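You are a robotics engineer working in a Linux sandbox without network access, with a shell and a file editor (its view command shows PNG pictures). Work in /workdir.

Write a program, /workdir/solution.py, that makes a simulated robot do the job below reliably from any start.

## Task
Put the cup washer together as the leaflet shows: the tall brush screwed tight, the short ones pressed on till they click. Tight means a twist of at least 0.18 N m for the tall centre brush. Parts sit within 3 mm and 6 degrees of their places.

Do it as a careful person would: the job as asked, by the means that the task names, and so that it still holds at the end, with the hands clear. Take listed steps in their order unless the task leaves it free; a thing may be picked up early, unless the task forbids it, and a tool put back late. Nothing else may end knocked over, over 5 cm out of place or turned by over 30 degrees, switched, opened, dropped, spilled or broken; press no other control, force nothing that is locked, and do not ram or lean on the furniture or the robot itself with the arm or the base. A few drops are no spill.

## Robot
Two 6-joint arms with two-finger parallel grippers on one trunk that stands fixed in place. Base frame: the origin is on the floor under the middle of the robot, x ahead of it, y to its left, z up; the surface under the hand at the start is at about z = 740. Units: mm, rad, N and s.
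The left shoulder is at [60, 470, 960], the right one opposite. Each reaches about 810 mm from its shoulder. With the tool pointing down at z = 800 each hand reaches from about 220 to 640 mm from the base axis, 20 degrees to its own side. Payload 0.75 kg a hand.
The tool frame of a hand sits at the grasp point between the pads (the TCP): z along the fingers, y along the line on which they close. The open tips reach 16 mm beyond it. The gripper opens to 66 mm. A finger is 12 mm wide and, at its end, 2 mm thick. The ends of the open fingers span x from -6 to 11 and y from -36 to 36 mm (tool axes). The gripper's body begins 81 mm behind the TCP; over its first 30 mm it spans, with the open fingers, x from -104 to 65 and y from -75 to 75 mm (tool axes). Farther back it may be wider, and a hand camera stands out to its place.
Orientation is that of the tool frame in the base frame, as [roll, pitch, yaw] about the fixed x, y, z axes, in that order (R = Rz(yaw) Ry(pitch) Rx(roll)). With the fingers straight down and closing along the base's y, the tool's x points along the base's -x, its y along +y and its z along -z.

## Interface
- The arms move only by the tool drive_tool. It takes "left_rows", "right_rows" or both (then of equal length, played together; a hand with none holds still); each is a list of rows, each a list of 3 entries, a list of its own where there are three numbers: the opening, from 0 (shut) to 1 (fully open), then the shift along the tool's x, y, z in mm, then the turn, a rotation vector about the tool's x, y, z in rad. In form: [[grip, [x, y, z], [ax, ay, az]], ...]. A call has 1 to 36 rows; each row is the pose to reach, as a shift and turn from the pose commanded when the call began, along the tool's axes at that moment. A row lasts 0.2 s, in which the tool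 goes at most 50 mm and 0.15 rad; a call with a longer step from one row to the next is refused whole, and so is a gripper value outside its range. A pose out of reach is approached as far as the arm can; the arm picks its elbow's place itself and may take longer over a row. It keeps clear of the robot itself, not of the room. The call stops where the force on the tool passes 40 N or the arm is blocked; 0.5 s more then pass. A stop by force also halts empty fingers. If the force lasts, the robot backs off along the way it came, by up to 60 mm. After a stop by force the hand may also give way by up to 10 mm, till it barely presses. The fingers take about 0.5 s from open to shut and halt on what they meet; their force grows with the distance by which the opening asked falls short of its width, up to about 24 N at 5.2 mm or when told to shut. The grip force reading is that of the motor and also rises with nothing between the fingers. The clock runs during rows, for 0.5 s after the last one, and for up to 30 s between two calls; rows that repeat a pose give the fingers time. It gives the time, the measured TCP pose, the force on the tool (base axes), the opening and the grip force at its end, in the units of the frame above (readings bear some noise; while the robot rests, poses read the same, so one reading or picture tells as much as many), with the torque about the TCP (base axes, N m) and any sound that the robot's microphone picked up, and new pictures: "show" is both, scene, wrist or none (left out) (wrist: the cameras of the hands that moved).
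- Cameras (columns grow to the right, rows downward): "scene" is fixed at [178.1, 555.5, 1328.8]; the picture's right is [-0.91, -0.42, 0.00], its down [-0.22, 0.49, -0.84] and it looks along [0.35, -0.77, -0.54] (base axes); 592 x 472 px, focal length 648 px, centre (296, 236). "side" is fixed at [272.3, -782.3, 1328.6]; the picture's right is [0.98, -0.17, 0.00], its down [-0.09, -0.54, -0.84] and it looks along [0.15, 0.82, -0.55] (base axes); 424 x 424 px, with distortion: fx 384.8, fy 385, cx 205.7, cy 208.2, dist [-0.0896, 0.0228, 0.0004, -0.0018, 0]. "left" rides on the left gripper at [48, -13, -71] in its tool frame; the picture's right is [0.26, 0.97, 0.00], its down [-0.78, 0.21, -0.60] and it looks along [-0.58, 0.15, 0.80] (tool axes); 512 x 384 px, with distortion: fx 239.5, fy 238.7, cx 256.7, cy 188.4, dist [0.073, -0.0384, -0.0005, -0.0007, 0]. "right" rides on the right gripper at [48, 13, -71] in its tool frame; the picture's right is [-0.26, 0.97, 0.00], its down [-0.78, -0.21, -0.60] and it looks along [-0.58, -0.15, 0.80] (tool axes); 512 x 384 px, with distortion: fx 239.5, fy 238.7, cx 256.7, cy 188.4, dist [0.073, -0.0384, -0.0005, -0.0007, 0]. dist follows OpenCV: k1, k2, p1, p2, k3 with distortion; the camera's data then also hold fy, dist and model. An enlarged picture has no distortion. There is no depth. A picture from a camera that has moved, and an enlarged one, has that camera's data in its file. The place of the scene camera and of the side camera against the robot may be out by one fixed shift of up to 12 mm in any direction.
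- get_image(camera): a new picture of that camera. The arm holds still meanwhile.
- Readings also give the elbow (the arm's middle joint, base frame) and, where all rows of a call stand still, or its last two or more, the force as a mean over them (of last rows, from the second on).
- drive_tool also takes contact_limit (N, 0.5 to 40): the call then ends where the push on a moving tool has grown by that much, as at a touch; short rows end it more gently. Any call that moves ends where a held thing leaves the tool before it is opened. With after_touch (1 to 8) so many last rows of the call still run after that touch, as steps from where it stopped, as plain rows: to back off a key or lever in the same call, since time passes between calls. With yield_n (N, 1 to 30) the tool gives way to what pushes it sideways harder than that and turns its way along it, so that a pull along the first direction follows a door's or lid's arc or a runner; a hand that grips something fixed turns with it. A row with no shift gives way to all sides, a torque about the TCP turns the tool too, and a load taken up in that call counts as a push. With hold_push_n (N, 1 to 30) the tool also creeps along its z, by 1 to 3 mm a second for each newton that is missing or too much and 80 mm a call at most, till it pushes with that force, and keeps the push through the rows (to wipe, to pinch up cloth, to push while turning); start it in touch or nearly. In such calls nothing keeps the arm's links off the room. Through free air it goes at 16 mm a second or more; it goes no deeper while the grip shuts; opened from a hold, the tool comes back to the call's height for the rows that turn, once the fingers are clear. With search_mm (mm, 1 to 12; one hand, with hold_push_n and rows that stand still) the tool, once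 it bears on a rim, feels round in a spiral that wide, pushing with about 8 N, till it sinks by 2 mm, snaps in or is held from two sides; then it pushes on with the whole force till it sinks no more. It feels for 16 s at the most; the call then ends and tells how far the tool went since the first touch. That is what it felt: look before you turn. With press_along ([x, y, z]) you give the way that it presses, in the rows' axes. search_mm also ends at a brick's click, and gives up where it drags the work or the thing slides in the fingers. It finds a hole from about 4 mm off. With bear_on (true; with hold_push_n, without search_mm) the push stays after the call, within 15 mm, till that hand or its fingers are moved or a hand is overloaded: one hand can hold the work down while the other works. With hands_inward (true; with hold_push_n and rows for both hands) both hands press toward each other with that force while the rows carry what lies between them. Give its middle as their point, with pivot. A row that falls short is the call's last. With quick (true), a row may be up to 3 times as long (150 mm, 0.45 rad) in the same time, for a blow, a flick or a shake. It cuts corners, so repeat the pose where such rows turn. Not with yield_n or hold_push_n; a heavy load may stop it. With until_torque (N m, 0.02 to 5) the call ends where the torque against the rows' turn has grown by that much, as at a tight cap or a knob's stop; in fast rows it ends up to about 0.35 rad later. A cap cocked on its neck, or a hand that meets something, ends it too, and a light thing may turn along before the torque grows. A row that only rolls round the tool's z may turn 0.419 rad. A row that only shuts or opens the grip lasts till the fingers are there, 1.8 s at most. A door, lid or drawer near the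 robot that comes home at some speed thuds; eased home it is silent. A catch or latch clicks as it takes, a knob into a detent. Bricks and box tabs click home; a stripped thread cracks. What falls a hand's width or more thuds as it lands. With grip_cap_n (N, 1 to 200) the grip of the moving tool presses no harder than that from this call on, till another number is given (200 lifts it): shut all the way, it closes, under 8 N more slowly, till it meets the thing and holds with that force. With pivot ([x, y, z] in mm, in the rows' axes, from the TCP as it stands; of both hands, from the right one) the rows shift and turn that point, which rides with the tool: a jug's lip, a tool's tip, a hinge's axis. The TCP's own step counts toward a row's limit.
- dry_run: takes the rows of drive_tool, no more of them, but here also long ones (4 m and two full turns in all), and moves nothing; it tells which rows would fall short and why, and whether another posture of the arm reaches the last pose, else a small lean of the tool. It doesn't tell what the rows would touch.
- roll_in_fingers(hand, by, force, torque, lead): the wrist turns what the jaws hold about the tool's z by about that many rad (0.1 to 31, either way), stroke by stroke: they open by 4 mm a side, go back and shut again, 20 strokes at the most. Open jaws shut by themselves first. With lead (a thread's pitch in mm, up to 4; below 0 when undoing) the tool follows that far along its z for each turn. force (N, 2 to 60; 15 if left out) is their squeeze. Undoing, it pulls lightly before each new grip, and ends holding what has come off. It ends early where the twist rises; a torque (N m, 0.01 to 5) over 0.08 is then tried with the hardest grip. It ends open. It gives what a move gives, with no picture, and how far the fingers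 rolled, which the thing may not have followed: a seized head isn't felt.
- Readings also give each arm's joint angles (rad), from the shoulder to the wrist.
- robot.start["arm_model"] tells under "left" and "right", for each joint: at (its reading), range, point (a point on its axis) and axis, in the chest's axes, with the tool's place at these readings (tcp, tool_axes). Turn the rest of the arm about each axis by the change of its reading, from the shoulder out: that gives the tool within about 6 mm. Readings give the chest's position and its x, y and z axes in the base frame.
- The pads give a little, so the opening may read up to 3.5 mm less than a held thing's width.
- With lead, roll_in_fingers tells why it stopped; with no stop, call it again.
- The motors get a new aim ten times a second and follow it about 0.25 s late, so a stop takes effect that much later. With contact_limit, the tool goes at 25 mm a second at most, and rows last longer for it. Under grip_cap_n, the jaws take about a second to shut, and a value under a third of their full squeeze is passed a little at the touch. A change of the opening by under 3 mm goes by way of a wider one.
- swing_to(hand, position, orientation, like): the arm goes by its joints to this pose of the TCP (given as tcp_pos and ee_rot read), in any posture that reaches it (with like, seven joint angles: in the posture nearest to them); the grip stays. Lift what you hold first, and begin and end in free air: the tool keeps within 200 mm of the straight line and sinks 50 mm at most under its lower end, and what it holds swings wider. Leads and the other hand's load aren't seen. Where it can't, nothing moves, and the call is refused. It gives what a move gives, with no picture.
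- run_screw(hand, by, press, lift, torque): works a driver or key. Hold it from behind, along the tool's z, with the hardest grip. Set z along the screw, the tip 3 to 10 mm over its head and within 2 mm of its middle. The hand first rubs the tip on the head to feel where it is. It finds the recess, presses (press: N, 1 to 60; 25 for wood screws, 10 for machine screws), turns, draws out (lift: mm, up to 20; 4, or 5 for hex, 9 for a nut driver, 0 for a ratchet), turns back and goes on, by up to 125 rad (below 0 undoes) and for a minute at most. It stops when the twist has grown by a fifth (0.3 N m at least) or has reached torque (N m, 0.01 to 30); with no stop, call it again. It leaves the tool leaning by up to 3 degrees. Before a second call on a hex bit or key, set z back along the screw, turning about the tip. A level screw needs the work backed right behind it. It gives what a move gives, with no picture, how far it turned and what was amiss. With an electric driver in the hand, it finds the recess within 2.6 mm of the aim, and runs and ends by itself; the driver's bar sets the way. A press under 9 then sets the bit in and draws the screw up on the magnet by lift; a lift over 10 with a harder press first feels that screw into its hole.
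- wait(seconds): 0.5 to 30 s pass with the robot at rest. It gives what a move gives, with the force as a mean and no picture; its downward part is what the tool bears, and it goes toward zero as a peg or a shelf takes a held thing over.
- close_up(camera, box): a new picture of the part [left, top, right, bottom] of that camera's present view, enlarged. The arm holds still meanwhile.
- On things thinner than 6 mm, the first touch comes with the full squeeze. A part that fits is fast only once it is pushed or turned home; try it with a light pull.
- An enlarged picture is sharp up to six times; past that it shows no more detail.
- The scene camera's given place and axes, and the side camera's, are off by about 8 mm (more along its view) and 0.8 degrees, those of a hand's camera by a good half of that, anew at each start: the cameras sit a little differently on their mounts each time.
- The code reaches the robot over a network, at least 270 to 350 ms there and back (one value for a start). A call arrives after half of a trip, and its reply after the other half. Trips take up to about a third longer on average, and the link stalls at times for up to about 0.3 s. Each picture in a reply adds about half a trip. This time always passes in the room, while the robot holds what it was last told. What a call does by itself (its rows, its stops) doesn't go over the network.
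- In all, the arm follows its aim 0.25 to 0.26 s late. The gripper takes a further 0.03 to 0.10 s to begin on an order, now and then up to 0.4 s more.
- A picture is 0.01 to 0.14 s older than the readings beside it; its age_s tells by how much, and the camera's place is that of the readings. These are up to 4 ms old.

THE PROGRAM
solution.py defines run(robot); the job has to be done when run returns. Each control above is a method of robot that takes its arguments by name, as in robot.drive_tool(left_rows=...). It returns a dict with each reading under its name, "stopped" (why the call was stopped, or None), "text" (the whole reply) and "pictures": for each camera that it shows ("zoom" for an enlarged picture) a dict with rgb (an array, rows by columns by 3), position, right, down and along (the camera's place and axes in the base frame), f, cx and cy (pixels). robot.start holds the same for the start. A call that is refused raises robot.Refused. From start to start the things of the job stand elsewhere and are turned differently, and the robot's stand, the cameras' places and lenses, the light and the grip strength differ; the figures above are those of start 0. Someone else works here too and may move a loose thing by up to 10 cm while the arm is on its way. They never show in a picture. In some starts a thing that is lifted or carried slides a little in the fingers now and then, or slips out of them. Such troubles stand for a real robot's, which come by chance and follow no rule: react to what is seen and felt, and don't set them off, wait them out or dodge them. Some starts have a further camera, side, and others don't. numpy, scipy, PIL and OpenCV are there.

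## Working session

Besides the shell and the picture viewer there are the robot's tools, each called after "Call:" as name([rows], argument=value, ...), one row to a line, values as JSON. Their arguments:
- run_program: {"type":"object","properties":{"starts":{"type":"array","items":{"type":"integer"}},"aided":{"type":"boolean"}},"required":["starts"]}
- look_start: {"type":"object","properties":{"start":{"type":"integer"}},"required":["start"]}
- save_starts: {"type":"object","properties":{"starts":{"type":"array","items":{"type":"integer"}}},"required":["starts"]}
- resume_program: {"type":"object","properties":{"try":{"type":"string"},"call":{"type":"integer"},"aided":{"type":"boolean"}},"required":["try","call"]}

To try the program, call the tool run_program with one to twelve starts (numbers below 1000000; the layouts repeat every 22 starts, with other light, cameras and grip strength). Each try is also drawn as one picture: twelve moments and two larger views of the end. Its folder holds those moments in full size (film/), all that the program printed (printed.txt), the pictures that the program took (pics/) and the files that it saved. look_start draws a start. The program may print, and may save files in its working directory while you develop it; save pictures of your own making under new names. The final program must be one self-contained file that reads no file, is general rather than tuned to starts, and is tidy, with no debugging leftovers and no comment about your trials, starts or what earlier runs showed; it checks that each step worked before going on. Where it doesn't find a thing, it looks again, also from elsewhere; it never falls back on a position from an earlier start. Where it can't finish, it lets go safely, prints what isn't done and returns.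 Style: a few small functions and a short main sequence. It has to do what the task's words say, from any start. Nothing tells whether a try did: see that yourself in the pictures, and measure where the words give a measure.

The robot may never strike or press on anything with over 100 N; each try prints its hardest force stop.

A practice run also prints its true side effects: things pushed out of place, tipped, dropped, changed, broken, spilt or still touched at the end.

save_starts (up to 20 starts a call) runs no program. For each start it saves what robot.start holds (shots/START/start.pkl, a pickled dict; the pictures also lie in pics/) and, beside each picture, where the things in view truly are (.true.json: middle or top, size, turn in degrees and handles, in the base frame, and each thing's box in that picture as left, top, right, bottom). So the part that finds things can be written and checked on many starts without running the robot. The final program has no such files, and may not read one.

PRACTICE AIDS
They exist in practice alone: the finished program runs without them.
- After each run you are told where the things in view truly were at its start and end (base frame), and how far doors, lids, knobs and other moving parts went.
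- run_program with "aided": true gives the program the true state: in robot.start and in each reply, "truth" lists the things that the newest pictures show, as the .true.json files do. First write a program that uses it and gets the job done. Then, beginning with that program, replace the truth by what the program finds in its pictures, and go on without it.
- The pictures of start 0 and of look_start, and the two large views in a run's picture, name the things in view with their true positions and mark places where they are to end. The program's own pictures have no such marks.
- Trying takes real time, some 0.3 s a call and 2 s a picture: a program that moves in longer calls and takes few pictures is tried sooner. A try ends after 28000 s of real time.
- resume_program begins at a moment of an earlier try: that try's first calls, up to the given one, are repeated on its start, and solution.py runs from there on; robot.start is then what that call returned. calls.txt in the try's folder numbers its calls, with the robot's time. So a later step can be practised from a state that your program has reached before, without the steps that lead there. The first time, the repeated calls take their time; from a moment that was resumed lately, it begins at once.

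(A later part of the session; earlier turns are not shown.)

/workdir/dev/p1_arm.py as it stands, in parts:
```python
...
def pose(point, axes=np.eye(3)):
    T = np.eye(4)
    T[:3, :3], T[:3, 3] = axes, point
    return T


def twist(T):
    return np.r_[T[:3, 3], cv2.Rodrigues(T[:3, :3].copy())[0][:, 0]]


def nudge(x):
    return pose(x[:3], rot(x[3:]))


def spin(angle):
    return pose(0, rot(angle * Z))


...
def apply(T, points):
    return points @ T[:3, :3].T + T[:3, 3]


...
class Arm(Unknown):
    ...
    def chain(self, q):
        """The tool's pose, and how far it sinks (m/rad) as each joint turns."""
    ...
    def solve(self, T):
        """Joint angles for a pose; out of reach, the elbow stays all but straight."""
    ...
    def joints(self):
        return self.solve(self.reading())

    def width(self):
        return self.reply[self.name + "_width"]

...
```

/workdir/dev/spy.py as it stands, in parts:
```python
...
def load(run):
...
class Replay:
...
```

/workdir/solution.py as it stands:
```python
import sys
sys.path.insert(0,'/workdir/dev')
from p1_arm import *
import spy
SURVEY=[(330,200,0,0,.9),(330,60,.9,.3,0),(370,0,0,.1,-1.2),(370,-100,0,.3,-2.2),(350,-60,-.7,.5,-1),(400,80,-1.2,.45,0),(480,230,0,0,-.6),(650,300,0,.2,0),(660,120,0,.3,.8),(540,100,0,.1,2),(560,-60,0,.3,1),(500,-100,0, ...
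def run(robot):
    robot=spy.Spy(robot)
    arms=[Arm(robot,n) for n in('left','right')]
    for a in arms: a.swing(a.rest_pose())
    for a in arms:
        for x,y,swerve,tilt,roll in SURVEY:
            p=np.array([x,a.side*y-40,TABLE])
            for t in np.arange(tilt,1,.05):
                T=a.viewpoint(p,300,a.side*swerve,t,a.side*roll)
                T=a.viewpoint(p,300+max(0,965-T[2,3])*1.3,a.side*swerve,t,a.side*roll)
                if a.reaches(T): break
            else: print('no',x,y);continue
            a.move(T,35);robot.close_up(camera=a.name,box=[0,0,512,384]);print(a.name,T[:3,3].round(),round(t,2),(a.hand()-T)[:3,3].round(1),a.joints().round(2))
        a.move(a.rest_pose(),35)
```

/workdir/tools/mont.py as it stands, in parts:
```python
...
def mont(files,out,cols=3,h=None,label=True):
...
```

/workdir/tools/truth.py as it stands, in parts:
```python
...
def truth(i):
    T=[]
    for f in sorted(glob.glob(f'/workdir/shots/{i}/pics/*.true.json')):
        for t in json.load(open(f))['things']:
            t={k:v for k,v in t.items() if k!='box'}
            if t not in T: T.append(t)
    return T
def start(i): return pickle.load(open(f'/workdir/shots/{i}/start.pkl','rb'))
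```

View /workdir/tmp/a.png

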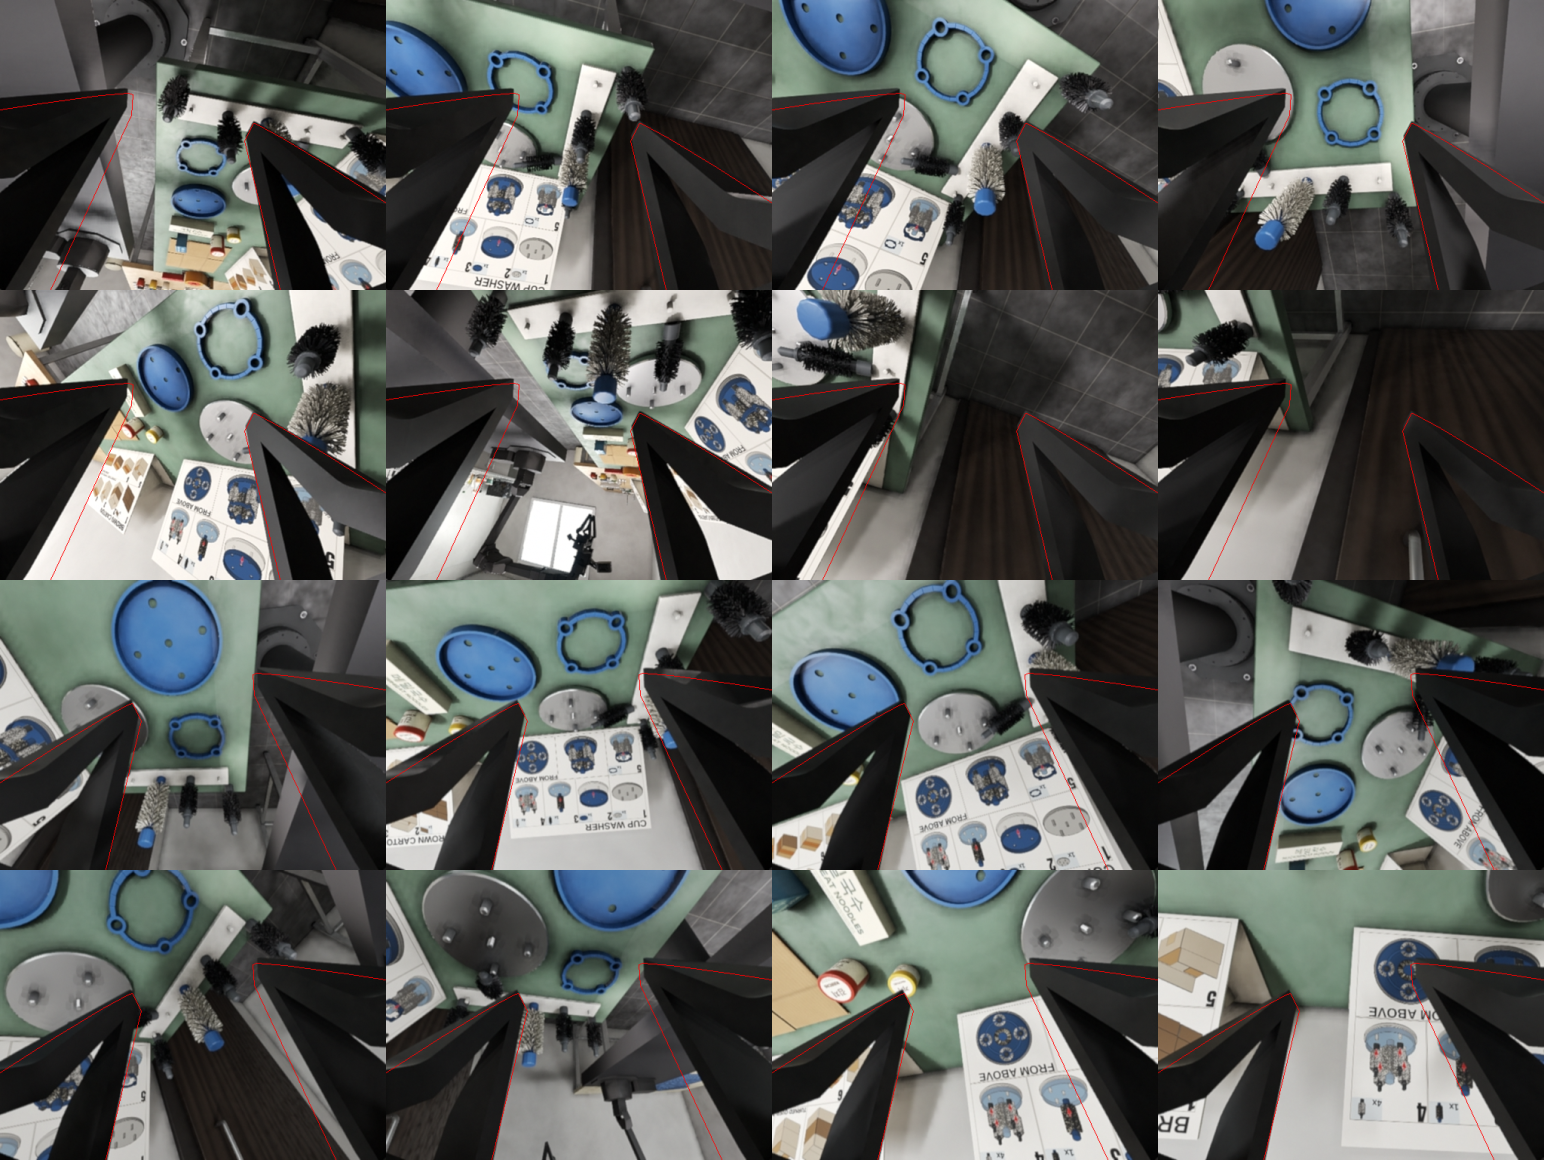

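```bash
cd /workdir
cat > dev/p2_see.py <<'E'


# ------------------------------------------------------------------- parts

NOTHING, BLUE, METAL, DARK, BRISTLE, HOLE = range(6)
PINS = np.array([[54, 0], [0, 54], [-54, 0], [0, -54]])

# Each part is a set of upright tubes: x, y, inner radius, outer radius, bottom, top, material.
SHAPES = {kind: np.array(tubes, float) for kind, tubes in {
    "foot": [(0, 0, 0, 85, 4, 14, METAL), (0, 0, 0, 83, 12, 16, METAL), (0, 0, 0, 3.8, 16, 32.5, METAL)]
    + [(*p, 0, 5, 16, 35, METAL) for p in PINS] + [(*p, 0, 3, 30, 37, METAL) for p in PINS],
    "pan": [(0, 0, 76, 80, 0, 18, BLUE), (0, 0, 0, 76, 0, 4, BLUE)] + [(*p, 0, 6, 0, 4, HOLE) for p in [*PINS, (0, 0)]],
    "ring": [(0, 0, 50.8, 56.8, 0, 12, BLUE)]
    + [(*p, 7.5, 11.5, 0, 12, BLUE) for p in PINS] + [(*p, 0, 7.5, 0, 12, HOLE) for p in PINS],
    "tall": [(0, 0, 0, 12, 0, 20, BLUE), (0, 0, 0, 26, 18, 120, BRISTLE),
             (0, 0, 0, 13.7, 125, 145.5, BLUE), (0, 0, 0, 12.2, 140, 147, BLUE)],
    "short": [(0, 0, 0, 11, 0, 24, DARK), (0, 0, 0, 19.5, 24, 88, BRISTLE), (0, 0, 0, 10, 92, 96, DARK),
              (0, 0, 0, 6.5, 96, 113.3, DARK), (0, 0, 0, 3.8, 110, 116, DARK)],
}.items()}


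class Part(Unknown):
    """A part at one place; once moved, it becomes a new Part."""

    def __init__(self, kind, T, spread=(20, 20, .3, .003, .003, .2)):
        super().__init__(spread)
        self.kind, self.guess = kind, T

    @property
    def T(self):
        return self.guess @ nudge(self.x)

    @property
    def middle(self):
        return apply(self.T, SHAPES[self.kind][:, 5].max() / 2 * Z)


def finger_points(width, side):
    """Corners of one finger's cross sections, in the tool frame."""
    sections = [(16, -6, 6, 2), (0, -7, 8, 9), (-20, -10, 12, 19), (-45, -14, 17, 33), (-81, -20, 22, 42)]
    return np.array([(x, side * (width / 2 + y), z) for z, *xs, depth in sections for x in xs for y in (0, depth)])


def tube_span(origin, rays, radius):
    a = (rays[..., :2]**2).sum(-1) + 1e-12
    b = (origin * rays[..., :2]).sum(-1)
    square = b * b - a * ((origin**2).sum(-1) - radius**2)
    root = np.sqrt(np.where(square > 0, square, np.nan))
    return (-b - root) / a, (-b + root) / a


def cast(origin, rays, parts):
    """Depth and material of the first part that each ray meets."""
    depth, material = np.full(len(rays), np.inf), np.zeros(len(rays), int)
    for part in parts:
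        tubes, o, d = SHAPES[part.kind], apply(inv(part.T), origin), (rays @ part.T[:3, :3])[:, None]
        ends = (tubes[:, 4:6].T[:, None] - o[2]) / (d[..., 2] + 1e-12)
        enter, leave = tube_span(o[:2] - tubes[:, :2], d, tubes[:, 3])
        enter, leave = np.maximum(enter, ends.min(0)), np.minimum(leave, ends.max(0))
        bore_in, bore_out = tube_span(o[:2] - tubes[:, :2], d, tubes[:, 2])
        hit = np.where((bore_in < enter) & (enter < bore_out), bore_out, enter)
        for k in np.flatnonzero(tubes[:, 6] == HOLE):
            hit = np.where((enter[:, [k]] - 1e-6 < hit) & (hit < leave[:, [k]]), leave[:, [k]], hit)
        hit = np.where((0 < hit) & (hit < leave - 1e-6), hit, np.inf)
        material = np.where(hit.min(1) < depth, tubes[hit.argmin(1), 6].astype(int), material)
        depth = np.minimum(depth, hit.min(1))
    return depth, material


def outline(part, view):
    """Points on a part's rims and flanks, in its own frame, and the edges' directions there."""
    eye, rows = apply(inv(part.T), view.T[:3, 3]), []
    for x, y, inner, outer, low, high, material in SHAPES[part.kind]:
        step = np.clip(5 * norm(eye - [x, y, high]) / view.f, outer / 20, outer / 3)
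        for r, z in product({inner, outer} - {0}, (low, high)):
            a = np.arange(0, 2 * np.pi, step / r)
            rows.append(np.c_[x + r * np.cos(a), y + r * np.sin(a), z + 0 * a, -np.sin(a), np.cos(a), 0 * a])
        away = np.hypot(eye[0] - x, eye[1] - y)
        for side in (-1, 1) if away > outer and material != HOLE else ():
            a = np.arctan2(eye[1] - y, eye[0] - x) + side * np.arccos(outer / away)
            rows += [[x + outer * np.cos(a), y + outer * np.sin(a), z, *Z] for z in np.arange(low, high - 2, 1.5 * step)]
    return np.hsplit(np.vstack(rows), 2)


# ---------------------------------------------------------------- pictures

def sample(image, pixels):
    flat = pixels.astype(np.float32).reshape(len(pixels), -1, 2)
    return cv2.remap(image, flat, None, cv2.INTER_LINEAR).reshape(pixels.shape[:-1] + image.shape[2:])


def shades(rgb):
    """How blue, how green (the table), how light a grey and how dark a colour is, each from 0 to 1."""
    r, g, b = np.moveaxis(np.log(rgb + np.float32(4)), -1, 0)
    light, tinge = (r + g + b) / 3, g - (r + b) / 2
    blue = np.clip((b - r - tinge - .15) / .25, 0, 1)
    green = np.clip((np.minimum(tinge, g - r) - .06) / .08, 0, 1) * (1 - blue)
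    grey = 1 - blue - green
    return blue, green, grey * np.clip((light - 3.3) / .3, 0, 1), grey * np.clip((4.9 - light) / 1.4, 0, 1)


class View(Unknown):
    """A hand camera's picture, optionally enlarged about a ball in space."""

    def __init__(self, arm, centre=None, radius=0):
        super().__init__([.4] * 3 + [.0015] * 3)
        self.arm, self.q, self.edges = arm, arm.joints(), {}
        self.place()
        self.sway = np.array([twist(self.back @ arm.eye(self.q, arm.x + d)) for d in np.diag(arm.spread / 10)]).T
        self.sway /= arm.spread / 10
        picture = arm.robot.close_up(camera=arm.name, box=self.box(centre, radius))["pictures"]["zoom"]
        self.f, self.centre = picture["f"], np.array([picture["cx"], picture["cy"]]) - .5
        self.rgb = cv2.GaussianBlur(np.asarray(picture["rgb"], np.float32), (0, 0), .8)
        self.open = np.ones(self.rgb.shape[:2], np.uint8)
        for side in (-1, 1):
            corners = apply(inv(arm.mount @ nudge(arm.x[10:])), finger_points(arm.width(), side))
            cv2.fillConvexPoly(self.open, cv2.convexHull(np.int32(self.pixels(corners))), 0)
        self.open = cv2.erode(self.open, np.ones((9, 9)))

    def box(self, centre, radius):
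        lens = self.arm.robot.start["pictures"][self.arm.name]
        size = np.array(lens["rgb"].shape[1::-1])
        if centre is None:
            return [0, 0, *size.tolist()]
        x, y, z = apply(self.back, centre)
        half = size / 2 * np.clip(2 * radius * lens["f"] / z / size[1], .25, 1)
        middle = np.clip(np.array([x, y]) / z * lens["f"] + size / 2, half, size - half)
        return np.r_[middle - half, middle + half].round().tolist()

    def place(self):
        self.T = self.arm.eye(self.q, self.arm.x) @ nudge(self.x)
        self.back = inv(self.T)

    def pixels(self, points):
        return points[..., :2] / np.maximum(points[..., 2:], 3) * self.f + self.centre

    def rays(self, pixels):
        return np.c_[(pixels - self.centre) / self.f, np.ones(len(pixels))] @ self.T[:3, :3].T

    def shades_at(self, points):
        """The shades seen toward points in space, and whether each point is in sight."""
        pixels = self.pixels(apply(self.back, points))
        return shades(sample(self.rgb, pixels)), sample(self.open, pixels)


def visible_edges(view, part, parts):
    """Outline points in sight: their pixels, outward normals, and the materials before and behind."""
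    points, along = outline(part, view)
    seen = apply(view.back @ part.T, points)
    pixels = view.pixels(seen)
    normal = (view.pixels(apply(view.back @ part.T, points + .01 * along)) - pixels)[:, ::-1] * [1, -1] + 1e-12
    normal /= norm(normal, axis=1)[:, None]
    hair = normal * .05 * view.f / seen[:, 2:]
    (near, fore), (far, back) = (cast(view.T[:3, 3], view.rays(pixels + s * hair), parts) for s in (-1, 1))
    flip = far < near
    normal[flip] *= -1
    fore, back = np.where(flip, [back, fore], [fore, back])
    keep = (np.abs(np.minimum(near, far) - seen[:, 2]) < 4) & (fore != BRISTLE) & (sample(view.open, pixels) > 0)
    return [a[keep] for a in (points, pixels, normal, fore, back)]


def match(view, part, parts, reach):
    """Seek the part's edges in a picture, up to reach (mm) from where they are expected."""
    points, pixels, normal, fore, back = visible_edges(view, part, parts)
    view.edges.pop(part, None)
    if len(points) < 8:
        return
    span = max(2, reach * view.f / norm(part.middle - view.T[:3, 3]))
    steps = np.arange(-int(span) - 4, int(span) + 5)
    line = pixels[:, None] + steps[:, None] * normal[:, None]
    rgb = sum(sample(view.rgb, line + normal[:, None, ::-1] * [s, -s]) for s in (-1.5, 0, 1.5)) / 3
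    blue, green, grey, dark = shades(rgb) * sample(view.open, line)
    like, rows = np.stack([green + grey, blue, np.maximum(grey, dark), dark, np.maximum(grey, dark)]), np.arange(len(line))
    inside = like[fore, rows]
    outside = np.where(((fore == METAL) & (back == NOTHING))[:, None], green, like[back, rows])
    plain = ((fore == back) | (fore == DARK) & (back == BRISTLE))[:, None]
    fits = (inside[:, :-6] - ~plain * inside[:, 6:]) * outside[:, 6:] * (~plain | (reach <= 3))
    slope = norm(rgb[:, 2:] - rgb[:, :-2], axis=2)
    left, peak, right = slope[:, 1:-3], slope[:, 2:-2], slope[:, 3:-1]
    score = fits * (fits > .25) * (peak >= left) * (peak > right) * (peak > 4) * np.sqrt(peak)
    best = (score * np.exp(-.5 * (steps[3:-3] / span)**2)).argmax(1)
    shift = steps[3:-3] + .5 * (right - left) / np.maximum(2 * peak - left - right, 1e-6)
    found = score[rows, best] > 0
    if found.sum() >= 6:
        pixels = pixels + shift[rows, best, None] * normal
        view.edges[part] = points[found], pixels[found], normal[found], score[rows, best][found], len(points)


def misfit(view, part):
    """Pixel errors of the matched edges, and how they change with the arm, the view and the part."""
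    points, pixels, normal = view.edges[part][:3]
    M = view.back @ part.T
    seen = apply(M, points)
    pull = np.c_[normal, -(normal * seen[:, :2]).sum(1) / seen[:, 2]] * view.f / seen[:, 2:]
    by_view, local = -np.c_[pull, np.cross(seen, pull)], pull @ M[:3, :3]
    slopes = {view.arm: by_view @ view.sway, view: by_view, part: np.c_[local, np.cross(points, local)]}
    return ((view.pixels(seen) - pixels) * normal).sum(1), slopes


def adjust(tolerances, free):
    """One robust least-squares step on the free unknowns; tolerances gives each view's, in pixels."""
    ends = np.cumsum([len(u.x) for u in free])
    slots = {u: np.arange(end - len(u.x), end) for u, end in zip(free, ends)}
    x, spread = np.concatenate([u.x for u in free]), np.concatenate([u.spread for u in free])
    prior = 1 / (spread**2 + x**2 / 9)
    H, g = np.diag(prior), prior * x
    for view, tolerance in tolerances.items():
        for part in view.edges:
            error, slopes = misfit(view, part)
            used = [u for u in slopes if u in slots]
            if used:
                J, at = np.hstack([slopes[u] for u in used]), np.concatenate([slots[u] for u in used])
                weight = (30 if len(error) == 2 else .25) / (tolerance + error**2 / tolerance)**2
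                H[np.ix_(at, at)] += J.T @ (J * weight[:, None])
                g[at] += J.T @ (weight * error)
    step = np.linalg.solve(H, -g)
    for u in free:
        u.x += step[slots[u]]
    for view in tolerances:
        view.place()


def fit(views, parts, others=(), reaches=(8, 5, 3, 1.5), also=(), earlier=()):
    """Draw parts, and any further unknowns, onto their edges in the views."""
    for reach in reaches:
        for view, part in product(views, parts):
            match(view, part, [*parts, *others], reach)
        for share in (.5, .35, .25):
            tolerances = {view: max(.5, share * reach * view.f / 250) for view in views}
            adjust({**dict.fromkeys(earlier, .5), **tolerances}, [*parts, *also])


def support(views, part):
    """The share of a part's expected edges that the views bear out, and their summed strength."""
    hits, strength, asked = 0, 0, 1
    for view in (v for v in views if part in v.edges):
        near = np.exp(-misfit(view, part)[0]**2 / 2)
        hits, strength, asked = hits + near.sum(), strength + near @ view.edges[part][3], asked + view.edges[part][4]
    return hits / asked, strength


# ----------------------------------------------------------- finding things

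CELL = 4
GRID = np.mgrid[160:840:CELL, -520:400:CELL, 0:1][..., 0].transpose(1, 2, 0) + TABLE * Z


def overhead(views, height):
    """Mean shades that the views see at a height over each cell of the table, and how many see it."""
    total, count = 0, 0
    for view in views:
        seen, sight = view.shades_at(GRID + height * Z)
        total, count = total + seen * sight, count + np.float32(sight)
    return np.float32(total / np.maximum(count, 1)), count


def band_mean(image, known, inner, outer, unseen):
    """The image's mean over a ring about each cell; cells out of sight count as the unseen value."""
    r = CELL * np.hypot(*np.mgrid[-26:27, -26:27])
    kernel = np.float32((inner <= r) & (r <= outer))
    return cv2.filter2D(np.where(known, image, np.float32(unseen)), -1, kernel / kernel.sum())


def spot_flat(views, kind):
    """The likeliest place of the foot, the pan or the ring, and its score from 0 to 1."""
    (blue, green, _, _), count = overhead(views, {"foot": 15, "pan": 12, "ring": 8}[kind])
    known = count > 0
    if kind == "foot":
        score = (1 - band_mean(blue + green, known, 0, 80, .7))**4 * band_mean(blue + green, known, 90, 104, .2)
    elif kind == "pan":
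        score = band_mean(blue, known, 0, 78, .3) - band_mean(1 - green, known, 86, 100, .5) / 2
    else:
        score = band_mean(blue, known, 50, 58, .2) - band_mean(1 - green, known, 0, 38, .5)
    return GRID[np.unravel_index(score.argmax(), score.shape)], score.max()
E
cat > dev/build.py <<'E'
import glob
def source(): return ''.join(open(f).read() for f in sorted(glob.glob('/workdir/dev/p[0-9]_*.py')))
E
cat > dev/off.py <<'E'
import sys;sys.path[:0]=['/workdir/dev','/workdir/tools']
import build,spy,time,pickle;from mont import mont
open('/workdir/tmp/core.py','w').write(build.source());sys.path.insert(0,'/workdir/tmp')
from core import *
import core
np.set_printoptions(precision=2,suppress=True,linewidth=200)
NAMES={'cup washer foot':'foot','splash pan':'pan','tie ring':'ring','tall centre brush':'tall','short side brush':'short'}
def survey(run):
    R=spy.Replay(run);arms={n:Arm(R,n) for n in('left','right')};V=[];T={}
    for n,(name,kw,r) in enumerate(R.calls):
        for t in r.get('truth') or []:
            if t['name'] in NAMES: T[tuple(t['centre'])]=t
        if name!='close_up': last=r;continue
        a=arms[kw['camera']];a.reply=last;R.n=n;V.append(View(a));V[-1].p=r['pictures']['zoom']
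    return list(arms.values()),V,list(T.values())
def draw(view,z=1):
    im=cv2.resize((view.rgb[...,::-1]*(.6+.4*view.open[...,None])).clip(0,255).astype(np.uint8),None,fx=z,fy=z,interpolation=cv2.INTER_CUBIC)
    for part in view.edges:
        e=misfit(view,part)[0];uv=view.pixels(apply(view.back@part.T,view.edges[part][0]))
        for p,r in zip(uv,e): cv2.circle(im,tuple(np.int32((p+.5)*z)),1,(0,255,0) if abs(r)<1 else (0,0,255),-1)
    return im
E
cat > tmp/t.py <<'E'
exec(open('dev/off.py').read())
for st in (11,13):
    arms,V,T=survey(f'runs/014_start{st}')
    print('cam pos diff',np.array([apply(inv(v.arm.chain(v.q)[0]),v.p['position']) for v in V[:14]]).mean(0),np.array([v.p['position']-v.T[:3,3] for v in V]).std(0))
    for kind in('pan','ring'):
        t=[t for t in T if NAMES[t['name']]==kind][0]
        print(kind,' '.join('%d,%d:%.2f'%(*(p-t['centre'])[:2],s) for v in V for p,s in [spot_flat([v],kind)]))
E
python tmp/t.py
```

```text
cam pos diff [ 48.45 -12.73 -71.22] [0.27 0.57 0.63]
pan -15,70:0.63 -3,-2:0.59 17,22:0.65 21,14:0.43 -7,62:0.67 17,142:0.21 277,290:0.08 137,202:0.08 169,466:0.08 41,78:0.34 17,62:0.22 5,46:0.65 -35,54:0.45 13,42:0.47 -15,6:0.89 -47,-10:0.92 -43,-2:0.63 -47,2:0.84 -51,186:0.19 -23,42:0.57 -3,22:0.24 121,2:0.10 -39,210:0.09 -39,218:0.29 -55,190:0.13 -19,190:0.09 -39,170:0.25 -43,182:0.15
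ring 126,-143:0.18 26,-11:0.71 26,13:0.72 30,9:0.84 54,-55:0.20 210,-91:-0.08 330,173:-0.08 422,193:-0.13 298,193:-0.12 -6,-35:0.09 154,-139:0.11 138,-163:0.18 -10,21:0.46 146,-155:0.18 6,13:0.98 -22,-15:0.84 -22,1:0.82 -26,1:0.43 -14,9:0.81 -2,45:0.81 130,-159:0.18 250,-187:0.06 238,-131:-0.06 -18,33:0.81 -22,25:0.20 110,49:-0.02 -2,-7:0.92 -14,5:0.90
cam pos diff [ 47.76 -12.76 -70.8 ] [0.29 0.32 0.5 ]
pan 11,-46:0.76 7,-2:0.75 7,-6:0.31 -1,2:0.59 7,-14:0.76 -1,-50:0.65 51,202:0.09 163,314:0.08 183,-198:0.10 -21,-46:0.71 7,-50:0.10 7,-30:0.54 7,6:0.47 -17,-18:0.48 -5,-2:0.91 23,-10:0.88 15,-10:0.52 23,-22:0.52 15,6:0.33 -13,6:0.78 339,-66:0.13 175,-166:0.09 175,270:0.09 -45,170:0.13 -57,170:0.16 15,174:0.10 11,6:0.36 -5,-2:0.57
ring 175,-298:0.20 -5,-2:0.57 -5,-2:0.34 43,-90:0.34 147,-310:0.24 151,-326:0.23 375,126:0.05 331,130:0.04 391,122:0.05 -9,-18:0.91 155,-298:0.05 159,-282:0.22 3,-6:0.39 -5,-10:0.46 -13,-10:0.89 7,-10:0.47 67,-98:0.30 11,-18:0.73 3,-6:0.48 -13,-6:0.68 251,-226:0.01 475,-434:0.02 295,-194:-0.05 -13,-18:0.98 99,18:0.19 163,30:0.05 -5,-14:0.88 -9,-14:0.94
```

```bash
cd /workdir && cat >> dev/p2_see.py <<'E'


def find_turn(views, part, others):
    """The part turned about its axis to where its holes or pins match the pictures best."""
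    scores = {}
    for angle in np.arange(-np.pi / 4, np.pi / 4, .075):
        turned = Part(part.kind, part.T @ spin(angle), part.spread)
        scores[turned] = 0
        for view in views:
            match(view, turned, [turned, *others], 3)
            if turned in view.edges:
                points, _, _, strength, _ = view.edges.pop(turned)
                scores[turned] += strength[norm(points[:, None, :2] - PINS, axis=2).min(1) < 12].sum()
    return max(scores, key=scores.get)


def calibrate(arms, views):
    """Learn the arms' errors from how the pan and the ring appear in many views."""
    marks = []
    for kind in ("pan", "ring"):
        spots = {view: place for view in views for place, score in [spot_flat([view], kind)] if score > .55}
        if spots:
            marks.append(Part(kind, pose(np.median(list(spots.values()), 0)), [50, 50, .3, .003, .003, .2]))
        for view, place in spots.items():
            pixel = view.pixels(apply(view.back, place + 10 * Z))
            view.edges[marks[-1]] = np.array([10 * Z] * 2), np.array([pixel] * 2), np.eye(2)
    for tolerance in (40, 30, 20, 12, 8, 6, 6):
        adjust(dict.fromkeys(views, tolerance), marks + arms)
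    fit(views, marks, reaches=(12, 8, 5), also=arms + views)
    marks = [find_turn([v for v in views if v.edges.pop(mark, None)], mark, ()) for mark in marks]
    fit(views, marks, also=arms + views)
    return marks
E
cat > tmp/t.py <<'E'
exec(open('dev/off.py').read())
for st in map(int,sys.argv[1:]):
    arms,V,T=survey(f'runs/014_start{st}');t0=time.time()
    M=calibrate(arms,V);print('start',st,round(time.time()-t0))
    p,s=spot_flat(V,'foot');f=Part('foot',pose(p));fit(V,[f],M,(10,6));f=find_turn([v for v in V if v.edges.pop(f,None)],f,M);M.append(f);fit(V,M,reaches=(4,3,1.5),also=arms+V)
    for m in M:
        t=[t for t in T if NAMES[t['name']]==m.kind][0]
        print(' ',m.kind,(m.middle-t['centre']),round((np.degrees(np.arctan2(m.T[1,0],m.T[0,0]))-t['yaw']+45)%90-45,1),np.round(support(V,m),2),round(spot_flat(V,m.kind)[1],2))
    for a in arms: print('  ',np.degrees(a.x[:10]),a.x[10:13],np.degrees(a.x[13:]))
    print('  view',np.array([v.x for v in V if v.edges]).std(0)*[1,1,1,57,57,57])
    pickle.dump(([a.x for a in arms],[v.x for v in V],[(m.kind,m.T) for m in M]),open(f'tmp/cal{st}.pkl','wb'))
mont([draw(v) for v in V[1:5]+V[14:19]],'tmp/a.png',3)
E
python tmp/t.py 1 3 7 9 > tmp/o1 & python tmp/t.py 13 16 18 11; wait; cat tmp/o1
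```

```text
start 13 6
  pan [3.81 2.46 0.02] 0.2 [    0.51 17563.79] 0.8
  ring [ 2.4   2.24 -0.26] 0.1 [    0.53 20400.12] 0.78
  foot [3.98 3.44 0.27] -0.1 [    0.51 42518.2 ] 0.94
   [-0.01  0.39 -0.44  1.28  0.61  1.18 -0.14 -0.07 -1.25 -1.24] [ 0.33 -1.42  4.72] [-0.01 -0.23 -0.15]
   [ 0.1  -0.34 -0.01  0.53 -1.17  2.43 -0.23  0.24  0.06 -0.03] [-3.21 -3.27 -6.41] [ 0.44 -0.03  0.05]
  view [0.11 0.07 0.08 0.02 0.02 0.03]
start 16 6
  pan [-3.99  0.8   0.  ] 0.4 [    0.49 20818.44] 0.85
  ring [-3.94  1.4  -0.27] 0.1 [    0.51 26048.9 ] 0.69
  foot [-2.66  2.11  0.08] 9.5 [    0.37 23139.41] 0.72
   [-1.42  0.44 -0.33  4.28  1.07 -0.58 -0.49  0.89 -1.19 -0.81] [ 0.63  2.15 -3.51] [ 0.11 -0.15 -0.13]
   [ 1.61  0.39 -0.22 -4.42  0.45 -2.22 -0.53 -0.14 -0.82  0.57] [ 2.71  0.91 13.28] [0.12 0.29 0.14]
  view [0.13 0.16 0.15 0.06 0.04 0.03]
start 18 7
  pan [ 2.44 -0.29 -0.04] 0.0 [    0.48 25175.53] 0.8
  ring [ 2.41 -0.15 -0.28] 0.0 [    0.56 27151.65] 0.84
  foot [3.3  0.35 0.21] -1.3 [    0.49 33508.55] 0.89
   [ 0.51 -0.41  0.35 -1.38 -0.81  0.19 -0.06  0.73  0.56 -1.  ] [1.01 2.13 3.76] [-0.13  0.04  0.02]
   [-0.09 -0.39  0.19 -0.07 -0.28 -1.98  0.15  0.22  0.3   0.51] [ 0.35 -3.81 -8.25] [ 0.01 -0.5  -0.39]
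  view [0.09 0.09 0.1  0.02 0.03 0.03]
start 11 6
  pan [ 4.25 -0.8  -0.34] 0.2 [    0.51 15192.88] 0.75
  ring [ 3.68 -0.71 -0.11] 0.3 [    0.49 25677.76] 0.57
  foot [5.13 0.25 0.65] 3.9 [    0.44 29095.89] 0.78
   [ 2.47 -1.13  0.77 -6.81 -0.09 -0.67  0.97  0.19 -1.19 -2.48] [ 2.7   1.96 -0.17] [ 0.16 -0.24 -0.21]
   [ 1.47 -0.03 -0.03 -4.21 -1.44 -3.78 -0.66 -0.11 -0.49  0.33] [-1.41 -1.02  2.75] [0.06 0.1  0.03]
  view [0.12 0.06 0.09 0.02 0.04 0.02]
start 1 6
  pan [ 0.52 -0.12 -0.4 ] -0.2 [    0.46 22771.2 ] 0.64
  ring [ 0.93 -0.04  0.07] -0.0 [    0.54 22762.52] 0.73
  foot [1.89 0.22 0.05] -0.6 [    0.49 34858.72] 0.77
   [ 0.55  0.08 -0.27 -1.86  0.22 -0.38 -0.03 -1.43 -0.53 -0.06] [-2.36  2.5  10.11] [ 0.22 -0.07 -0.04]
   [ 0.63 -0.01  0.32 -2.08 -0.71  0.48 -0.16  0.21 -0.62  0.15] [-0.77  0.88  1.37] [ 0.05 -0.16 -0.1 ]
  view [0.1  0.12 0.13 0.03 0.03 0.02]
start 3 6
  pan [-1.05 -0.97 -0.03] -0.4 [    0.53 17744.13] 0.8
  ring [-0.31 -0.26 -0.13] -0.1 [    0.56 33989.47] 0.74
  foot [ 0.96 -0.64  0.23] 2.9 [    0.44 31422.34] 0.88
   [-1.25 -0.1  -0.11  3.03 -0.59 -2.55 -0.62  0.91 -0.03 -0.42] [0.13 2.27 7.08] [-0.23 -0.3  -0.27]
   [ 0.2   0.1  -0.21 -1.46  0.84  0.15 -1.13  0.26 -1.23 -0.31] [ 1.53 -1.36 14.4 ] [-0.11  0.36  0.24]
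  view [0.13 0.12 0.08 0.03 0.05 0.03]
start 7 6
  pan [7.22 2.71 0.16] -0.1 [    0.47 17556.28] 0.68
  ring [ 5.82  3.07 -0.25] 0.5 [    0.51 26101.39] 0.53
  foot [ 6.55  4.53 -0.23] 0.4 [    0.55 45304.64] 0.7
   [-0.3   0.38 -0.23  2.35 -0.65  1.03 -0.22  0.16 -0.71  0.04] [-2.95 -9.4  -1.75] [-0.01 -0.37 -0.21]
   [ 1.09  0.41 -0.97 -1.5  -1.48  1.41 -0.22  0.23  1.22 -0.78] [-0.85  3.75  4.69] [0.25 0.03 0.05]
  view [0.11 0.11 0.09 0.02 0.03 0.02]
start 9 7
  pan [-1.68 -2.76 -0.18] -0.6 [    0.52 23887.21] 0.81
  ring [-0.1  -2.02 -0.02] -1.0 [    0.57 28191.69] 0.87
  foot [ 0.11 -2.94 -0.15] 3.2 [    0.44 31230.74] 0.86
   [-1.33  0.28 -0.1   2.36 -1.67  0.38 -0.63  0.27 -2.3  -1.07] [0.94 0.4  4.77] [-0.01  0.13  0.1 ]
   [-0.03  0.02  0.14 -1.71  1.01 -1.56 -0.25  1.5  -1.58 -0.86] [-5.28 -1.28 -0.96] [ 0.17 -0.    0.01]
  view [0.15 0.15 0.12 0.03 0.04 0.03]
```

```bash
cd /workdir && python - <<'E'
s=open('tmp/t.py').read()
s=s[:s.index('mont([')]+'''
def crop(v,m,r=100,z=3):
    c=apply(v.back,m.middle);uv=v.pixels(c);h=r*v.f/c[2];im=draw(v,z)
    return cv2.resize(cv2.getRectSubPix(im,(int(2*h*z),int(2*h*z)),tuple(uv*z)),(380,380),interpolation=cv2.INTER_AREA)
best=lambda m,n:sorted([v for v in V if m in v.edges],key=lambda v:-v.edges[m][4])[:n]
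mont([crop(v,M[2]) for v in best(M[2],8)]+[crop(v,M[0]) for v in best(M[0],2)]+[crop(v,M[1],80) for v in best(M[1],2)],'tmp/a.png',4)
'''
open('tmp/t.py','w').write(s)
E
python tmp/t.py 16 >/dev/null
```

```text
(no output)
```

View /workdir/tmp/a.png

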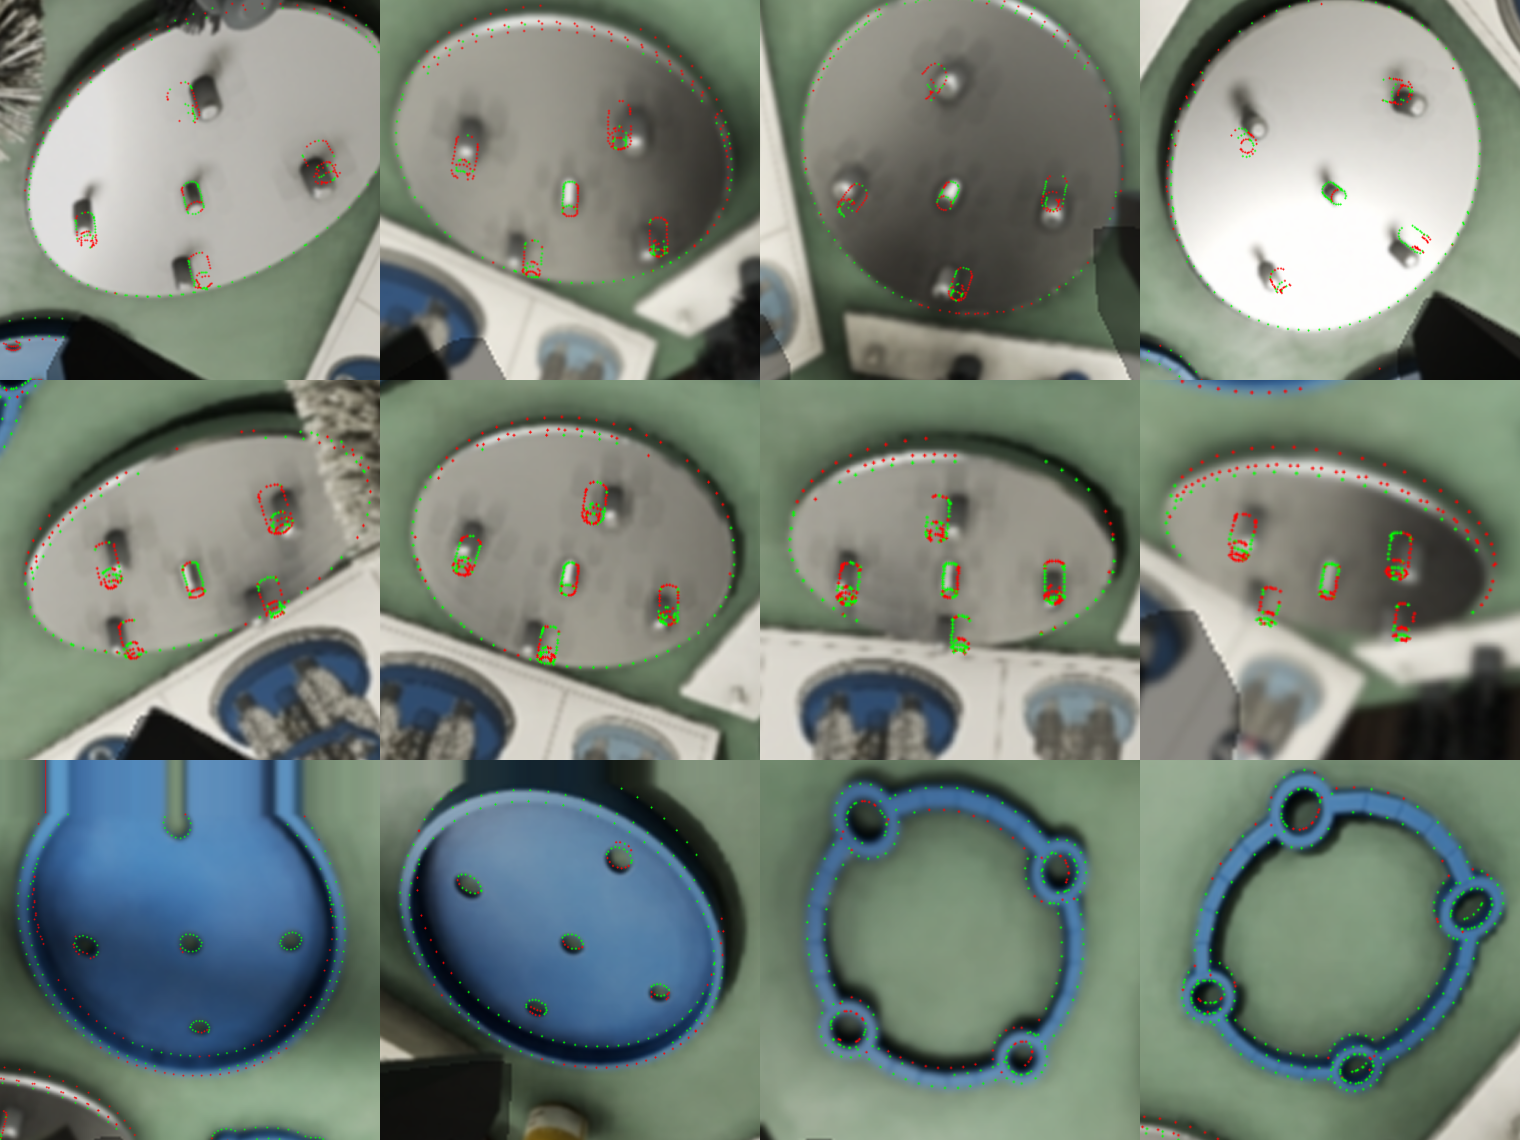

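```bash
cd /workdir && python - <<'E'
s=open('dev/p2_see.py').read()
a=s.index('def find_turn');b=s.index('def calibrate')
s=s[:a]+'''def find_turn(views, part, others):
    """The part turned about its axis to where its holes or pins match the pictures best."""
    angles, scores = np.linspace(0, np.pi / 2, 18, endpoint=False), np.zeros(18)
    for view in [view for view in views if view.edges.pop(part, None)]:
        for k, angle in enumerate(angles):
            turned = Part(part.kind, part.T @ spin(angle))
            match(view, turned, [turned, *others], 3)
            if turned in view.edges:
                points, _, _, strength, _ = view.edges.pop(turned)
                scores[k] += strength[norm(points[:, None, :2] - PINS, axis=2).min(1) < 12].sum()
    phase = np.angle(np.maximum(scores - scores.mean(), 0) @ np.exp(4j * angles))
    return Part(part.kind, part.T @ spin(phase / 4), part.spread)


'''+s[b:]
s=s.replace("find_turn([v for v in views if v.edges.pop(mark, None)], mark, ())","find_turn(views, mark, ())")
s=s.replace("(0, 0, 0, 85, 4, 14, METAL), (0, 0, 0, 83, 12, 16, METAL)","(0, 0, 0, 85, 13.5, 14, METAL), (0, 0, 0, 83, 13.6, 16, METAL)")
s=s.replace('np.asarray(picture["rgb"], np.float32)','np.array(picture["rgb"], np.uint8)')
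s=s.replace("return cv2.remap(image, flat, None, cv2.INTER_LINEAR).reshape","return np.float32(cv2.remap(image, flat, None, cv2.INTER_LINEAR)).reshape")
open('dev/p2_see.py','w').write(s)
s=open('tmp/t.py').read().replace("find_turn([v for v in V if v.edges.pop(f,None)],f,M)","find_turn(V,f,M)");open('tmp/t.py','w').write(s)
E
(python tmp/t.py 1 3 7 9 > tmp/o1 & python tmp/t.py 13 16 18 11; wait; cat tmp/o1) | grep 'foot'
cat > tmp/t2.py <<'E'
exec(open('dev/off.py').read())
def calibrated(st):
    arms,V,T=survey(f'runs/014_start{st}');ax,vx,M=pickle.load(open(f'tmp/cal{st}.pkl','rb'))
    for a,x in zip(arms,ax): a.x=x
    for v,x in zip(V,vx): v.x=x;v.place()
    return arms,V,T,[Part(*m) for m in M]
if __name__=='__main__':
  ims=[]
  for st in (7,9,11,18):
    arms,V,T,M=calibrated(st)
    for h in (0,20,60,136):
        s,c=overhead(V,h);im=np.uint8(255*np.dstack([s[0],s[1]*.5,s[3]]).clip(0,1))
        if h==0: im=np.uint8(255*np.dstack([sum(g*k for v in V for (b,g,_,_),k in [v.shades_at(GRID)])/3]*3).clip(0,1))
        ims.append(cv2.resize(im[::-1,::-1],None,fx=1.7,fy=1.7))
  mont(ims,'tmp/a.png',4)
E
python tmp/t2.py
```

```text
  foot [3.46 3.46 0.2 ] 0.2 [    0.49 46629.18] 0.93
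  foot [-3.74  1.65 -0.46] 0.7 [    0.49 40336.68] 0.72
  foot [ 2.33 -0.05  0.26] -0.2 [    0.51 40331.29] 0.89
  foot [ 3.86 -0.64  0.47] 1.1 [    0.46 37077.22] 0.78
  foot [ 0.87 -1.15 -0.08] -0.5 [    0.52 41879.71] 0.76
  foot [-0.64 -1.29 -0.03] 0.4 [    0.47 41704.69] 0.88
  foot [ 6.65  4.54 -0.29] 0.4 [    0.54 50069.04] 0.7
  foot [-0.9  -3.61 -0.34] -0.1 [    0.49 43633.4 ] 0.86
```

View /workdir/tmp/a.png

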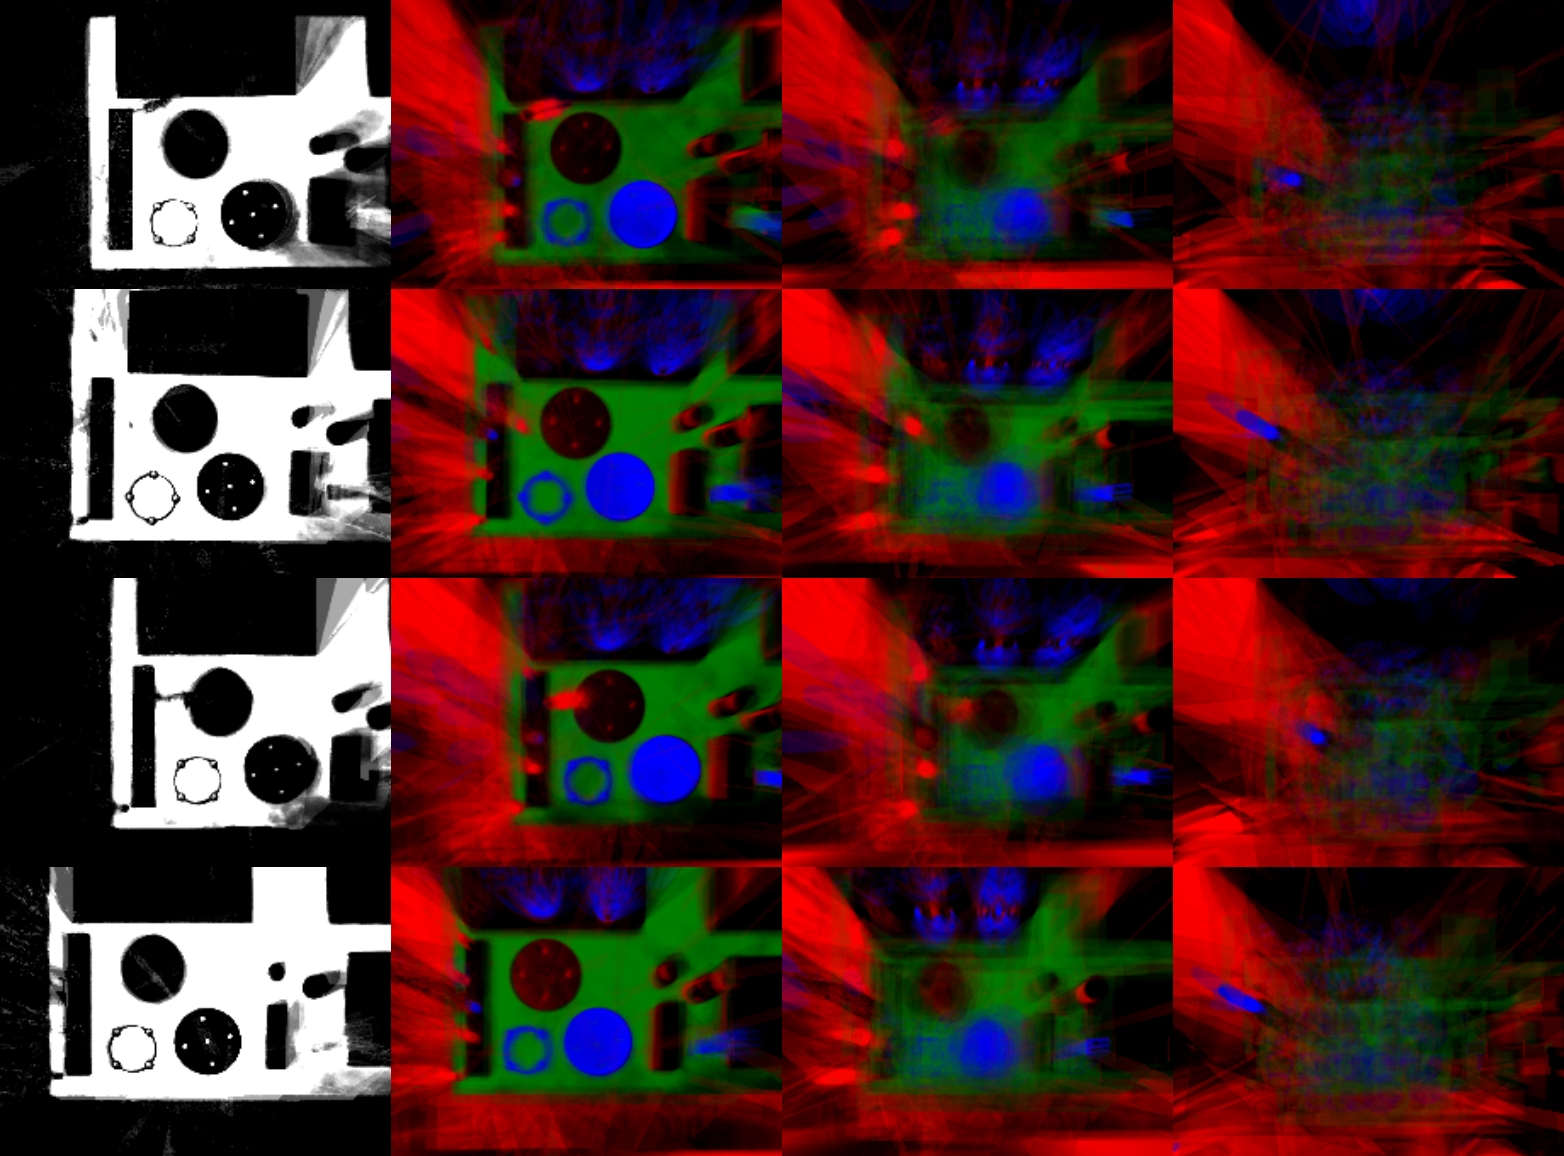

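```bash
cd /workdir
grep -n -A16 'def drag' runs/007_start12/solution.py; python - <<'E'
import sys;sys.path.insert(0,'tools')
import pickle;from kin import *;import truth
S=truth.start(12);k=Kin(S,'left');X=[];Yv=[]
for run in('013','012','007'):
  for e in pickle.load(open(f'runs/{run}_start12/log.pkl','rb'))[1]:
    if e['h']!='left' or e['tag'] in('over','pic'):continue
    q=e['q'];J=k.fk(q,True)[1];J[:3]/=1000;r=e['reply']
    X.append(q-k.ik(e['cmd'],0));Yv.append(J.T@np.r_[r['left_force'],r['left_wrist_torque']])
X=np.array(X);Yv=np.array(Yv)
for j in range(6): print(j,np.polyfit(X[:,j],Yv[:,j],1).round(1),1/np.polyfit(Yv[:,j],X[:,j],1)[0],np.corrcoef(X[:,j],Yv[:,j])[0,1].round(2),X[:,j].std().round(4))
E
```

```text
0 [76.2  0. ] 616.9333231344672 0.35 0.0014
1 [146.7  -4.3] 371.8148424317351 0.63 0.0091
2 [155.9  -1.6] 1750.4214133605408 0.3 0.0044
3 [42.2  0. ] 143.61030807292536 0.54 0.0018
4 [103.6  -0.7] 576.8541918192219 0.42 0.0058
5 [9.8 0. ] 15.013536610740395 0.81 0.005
```

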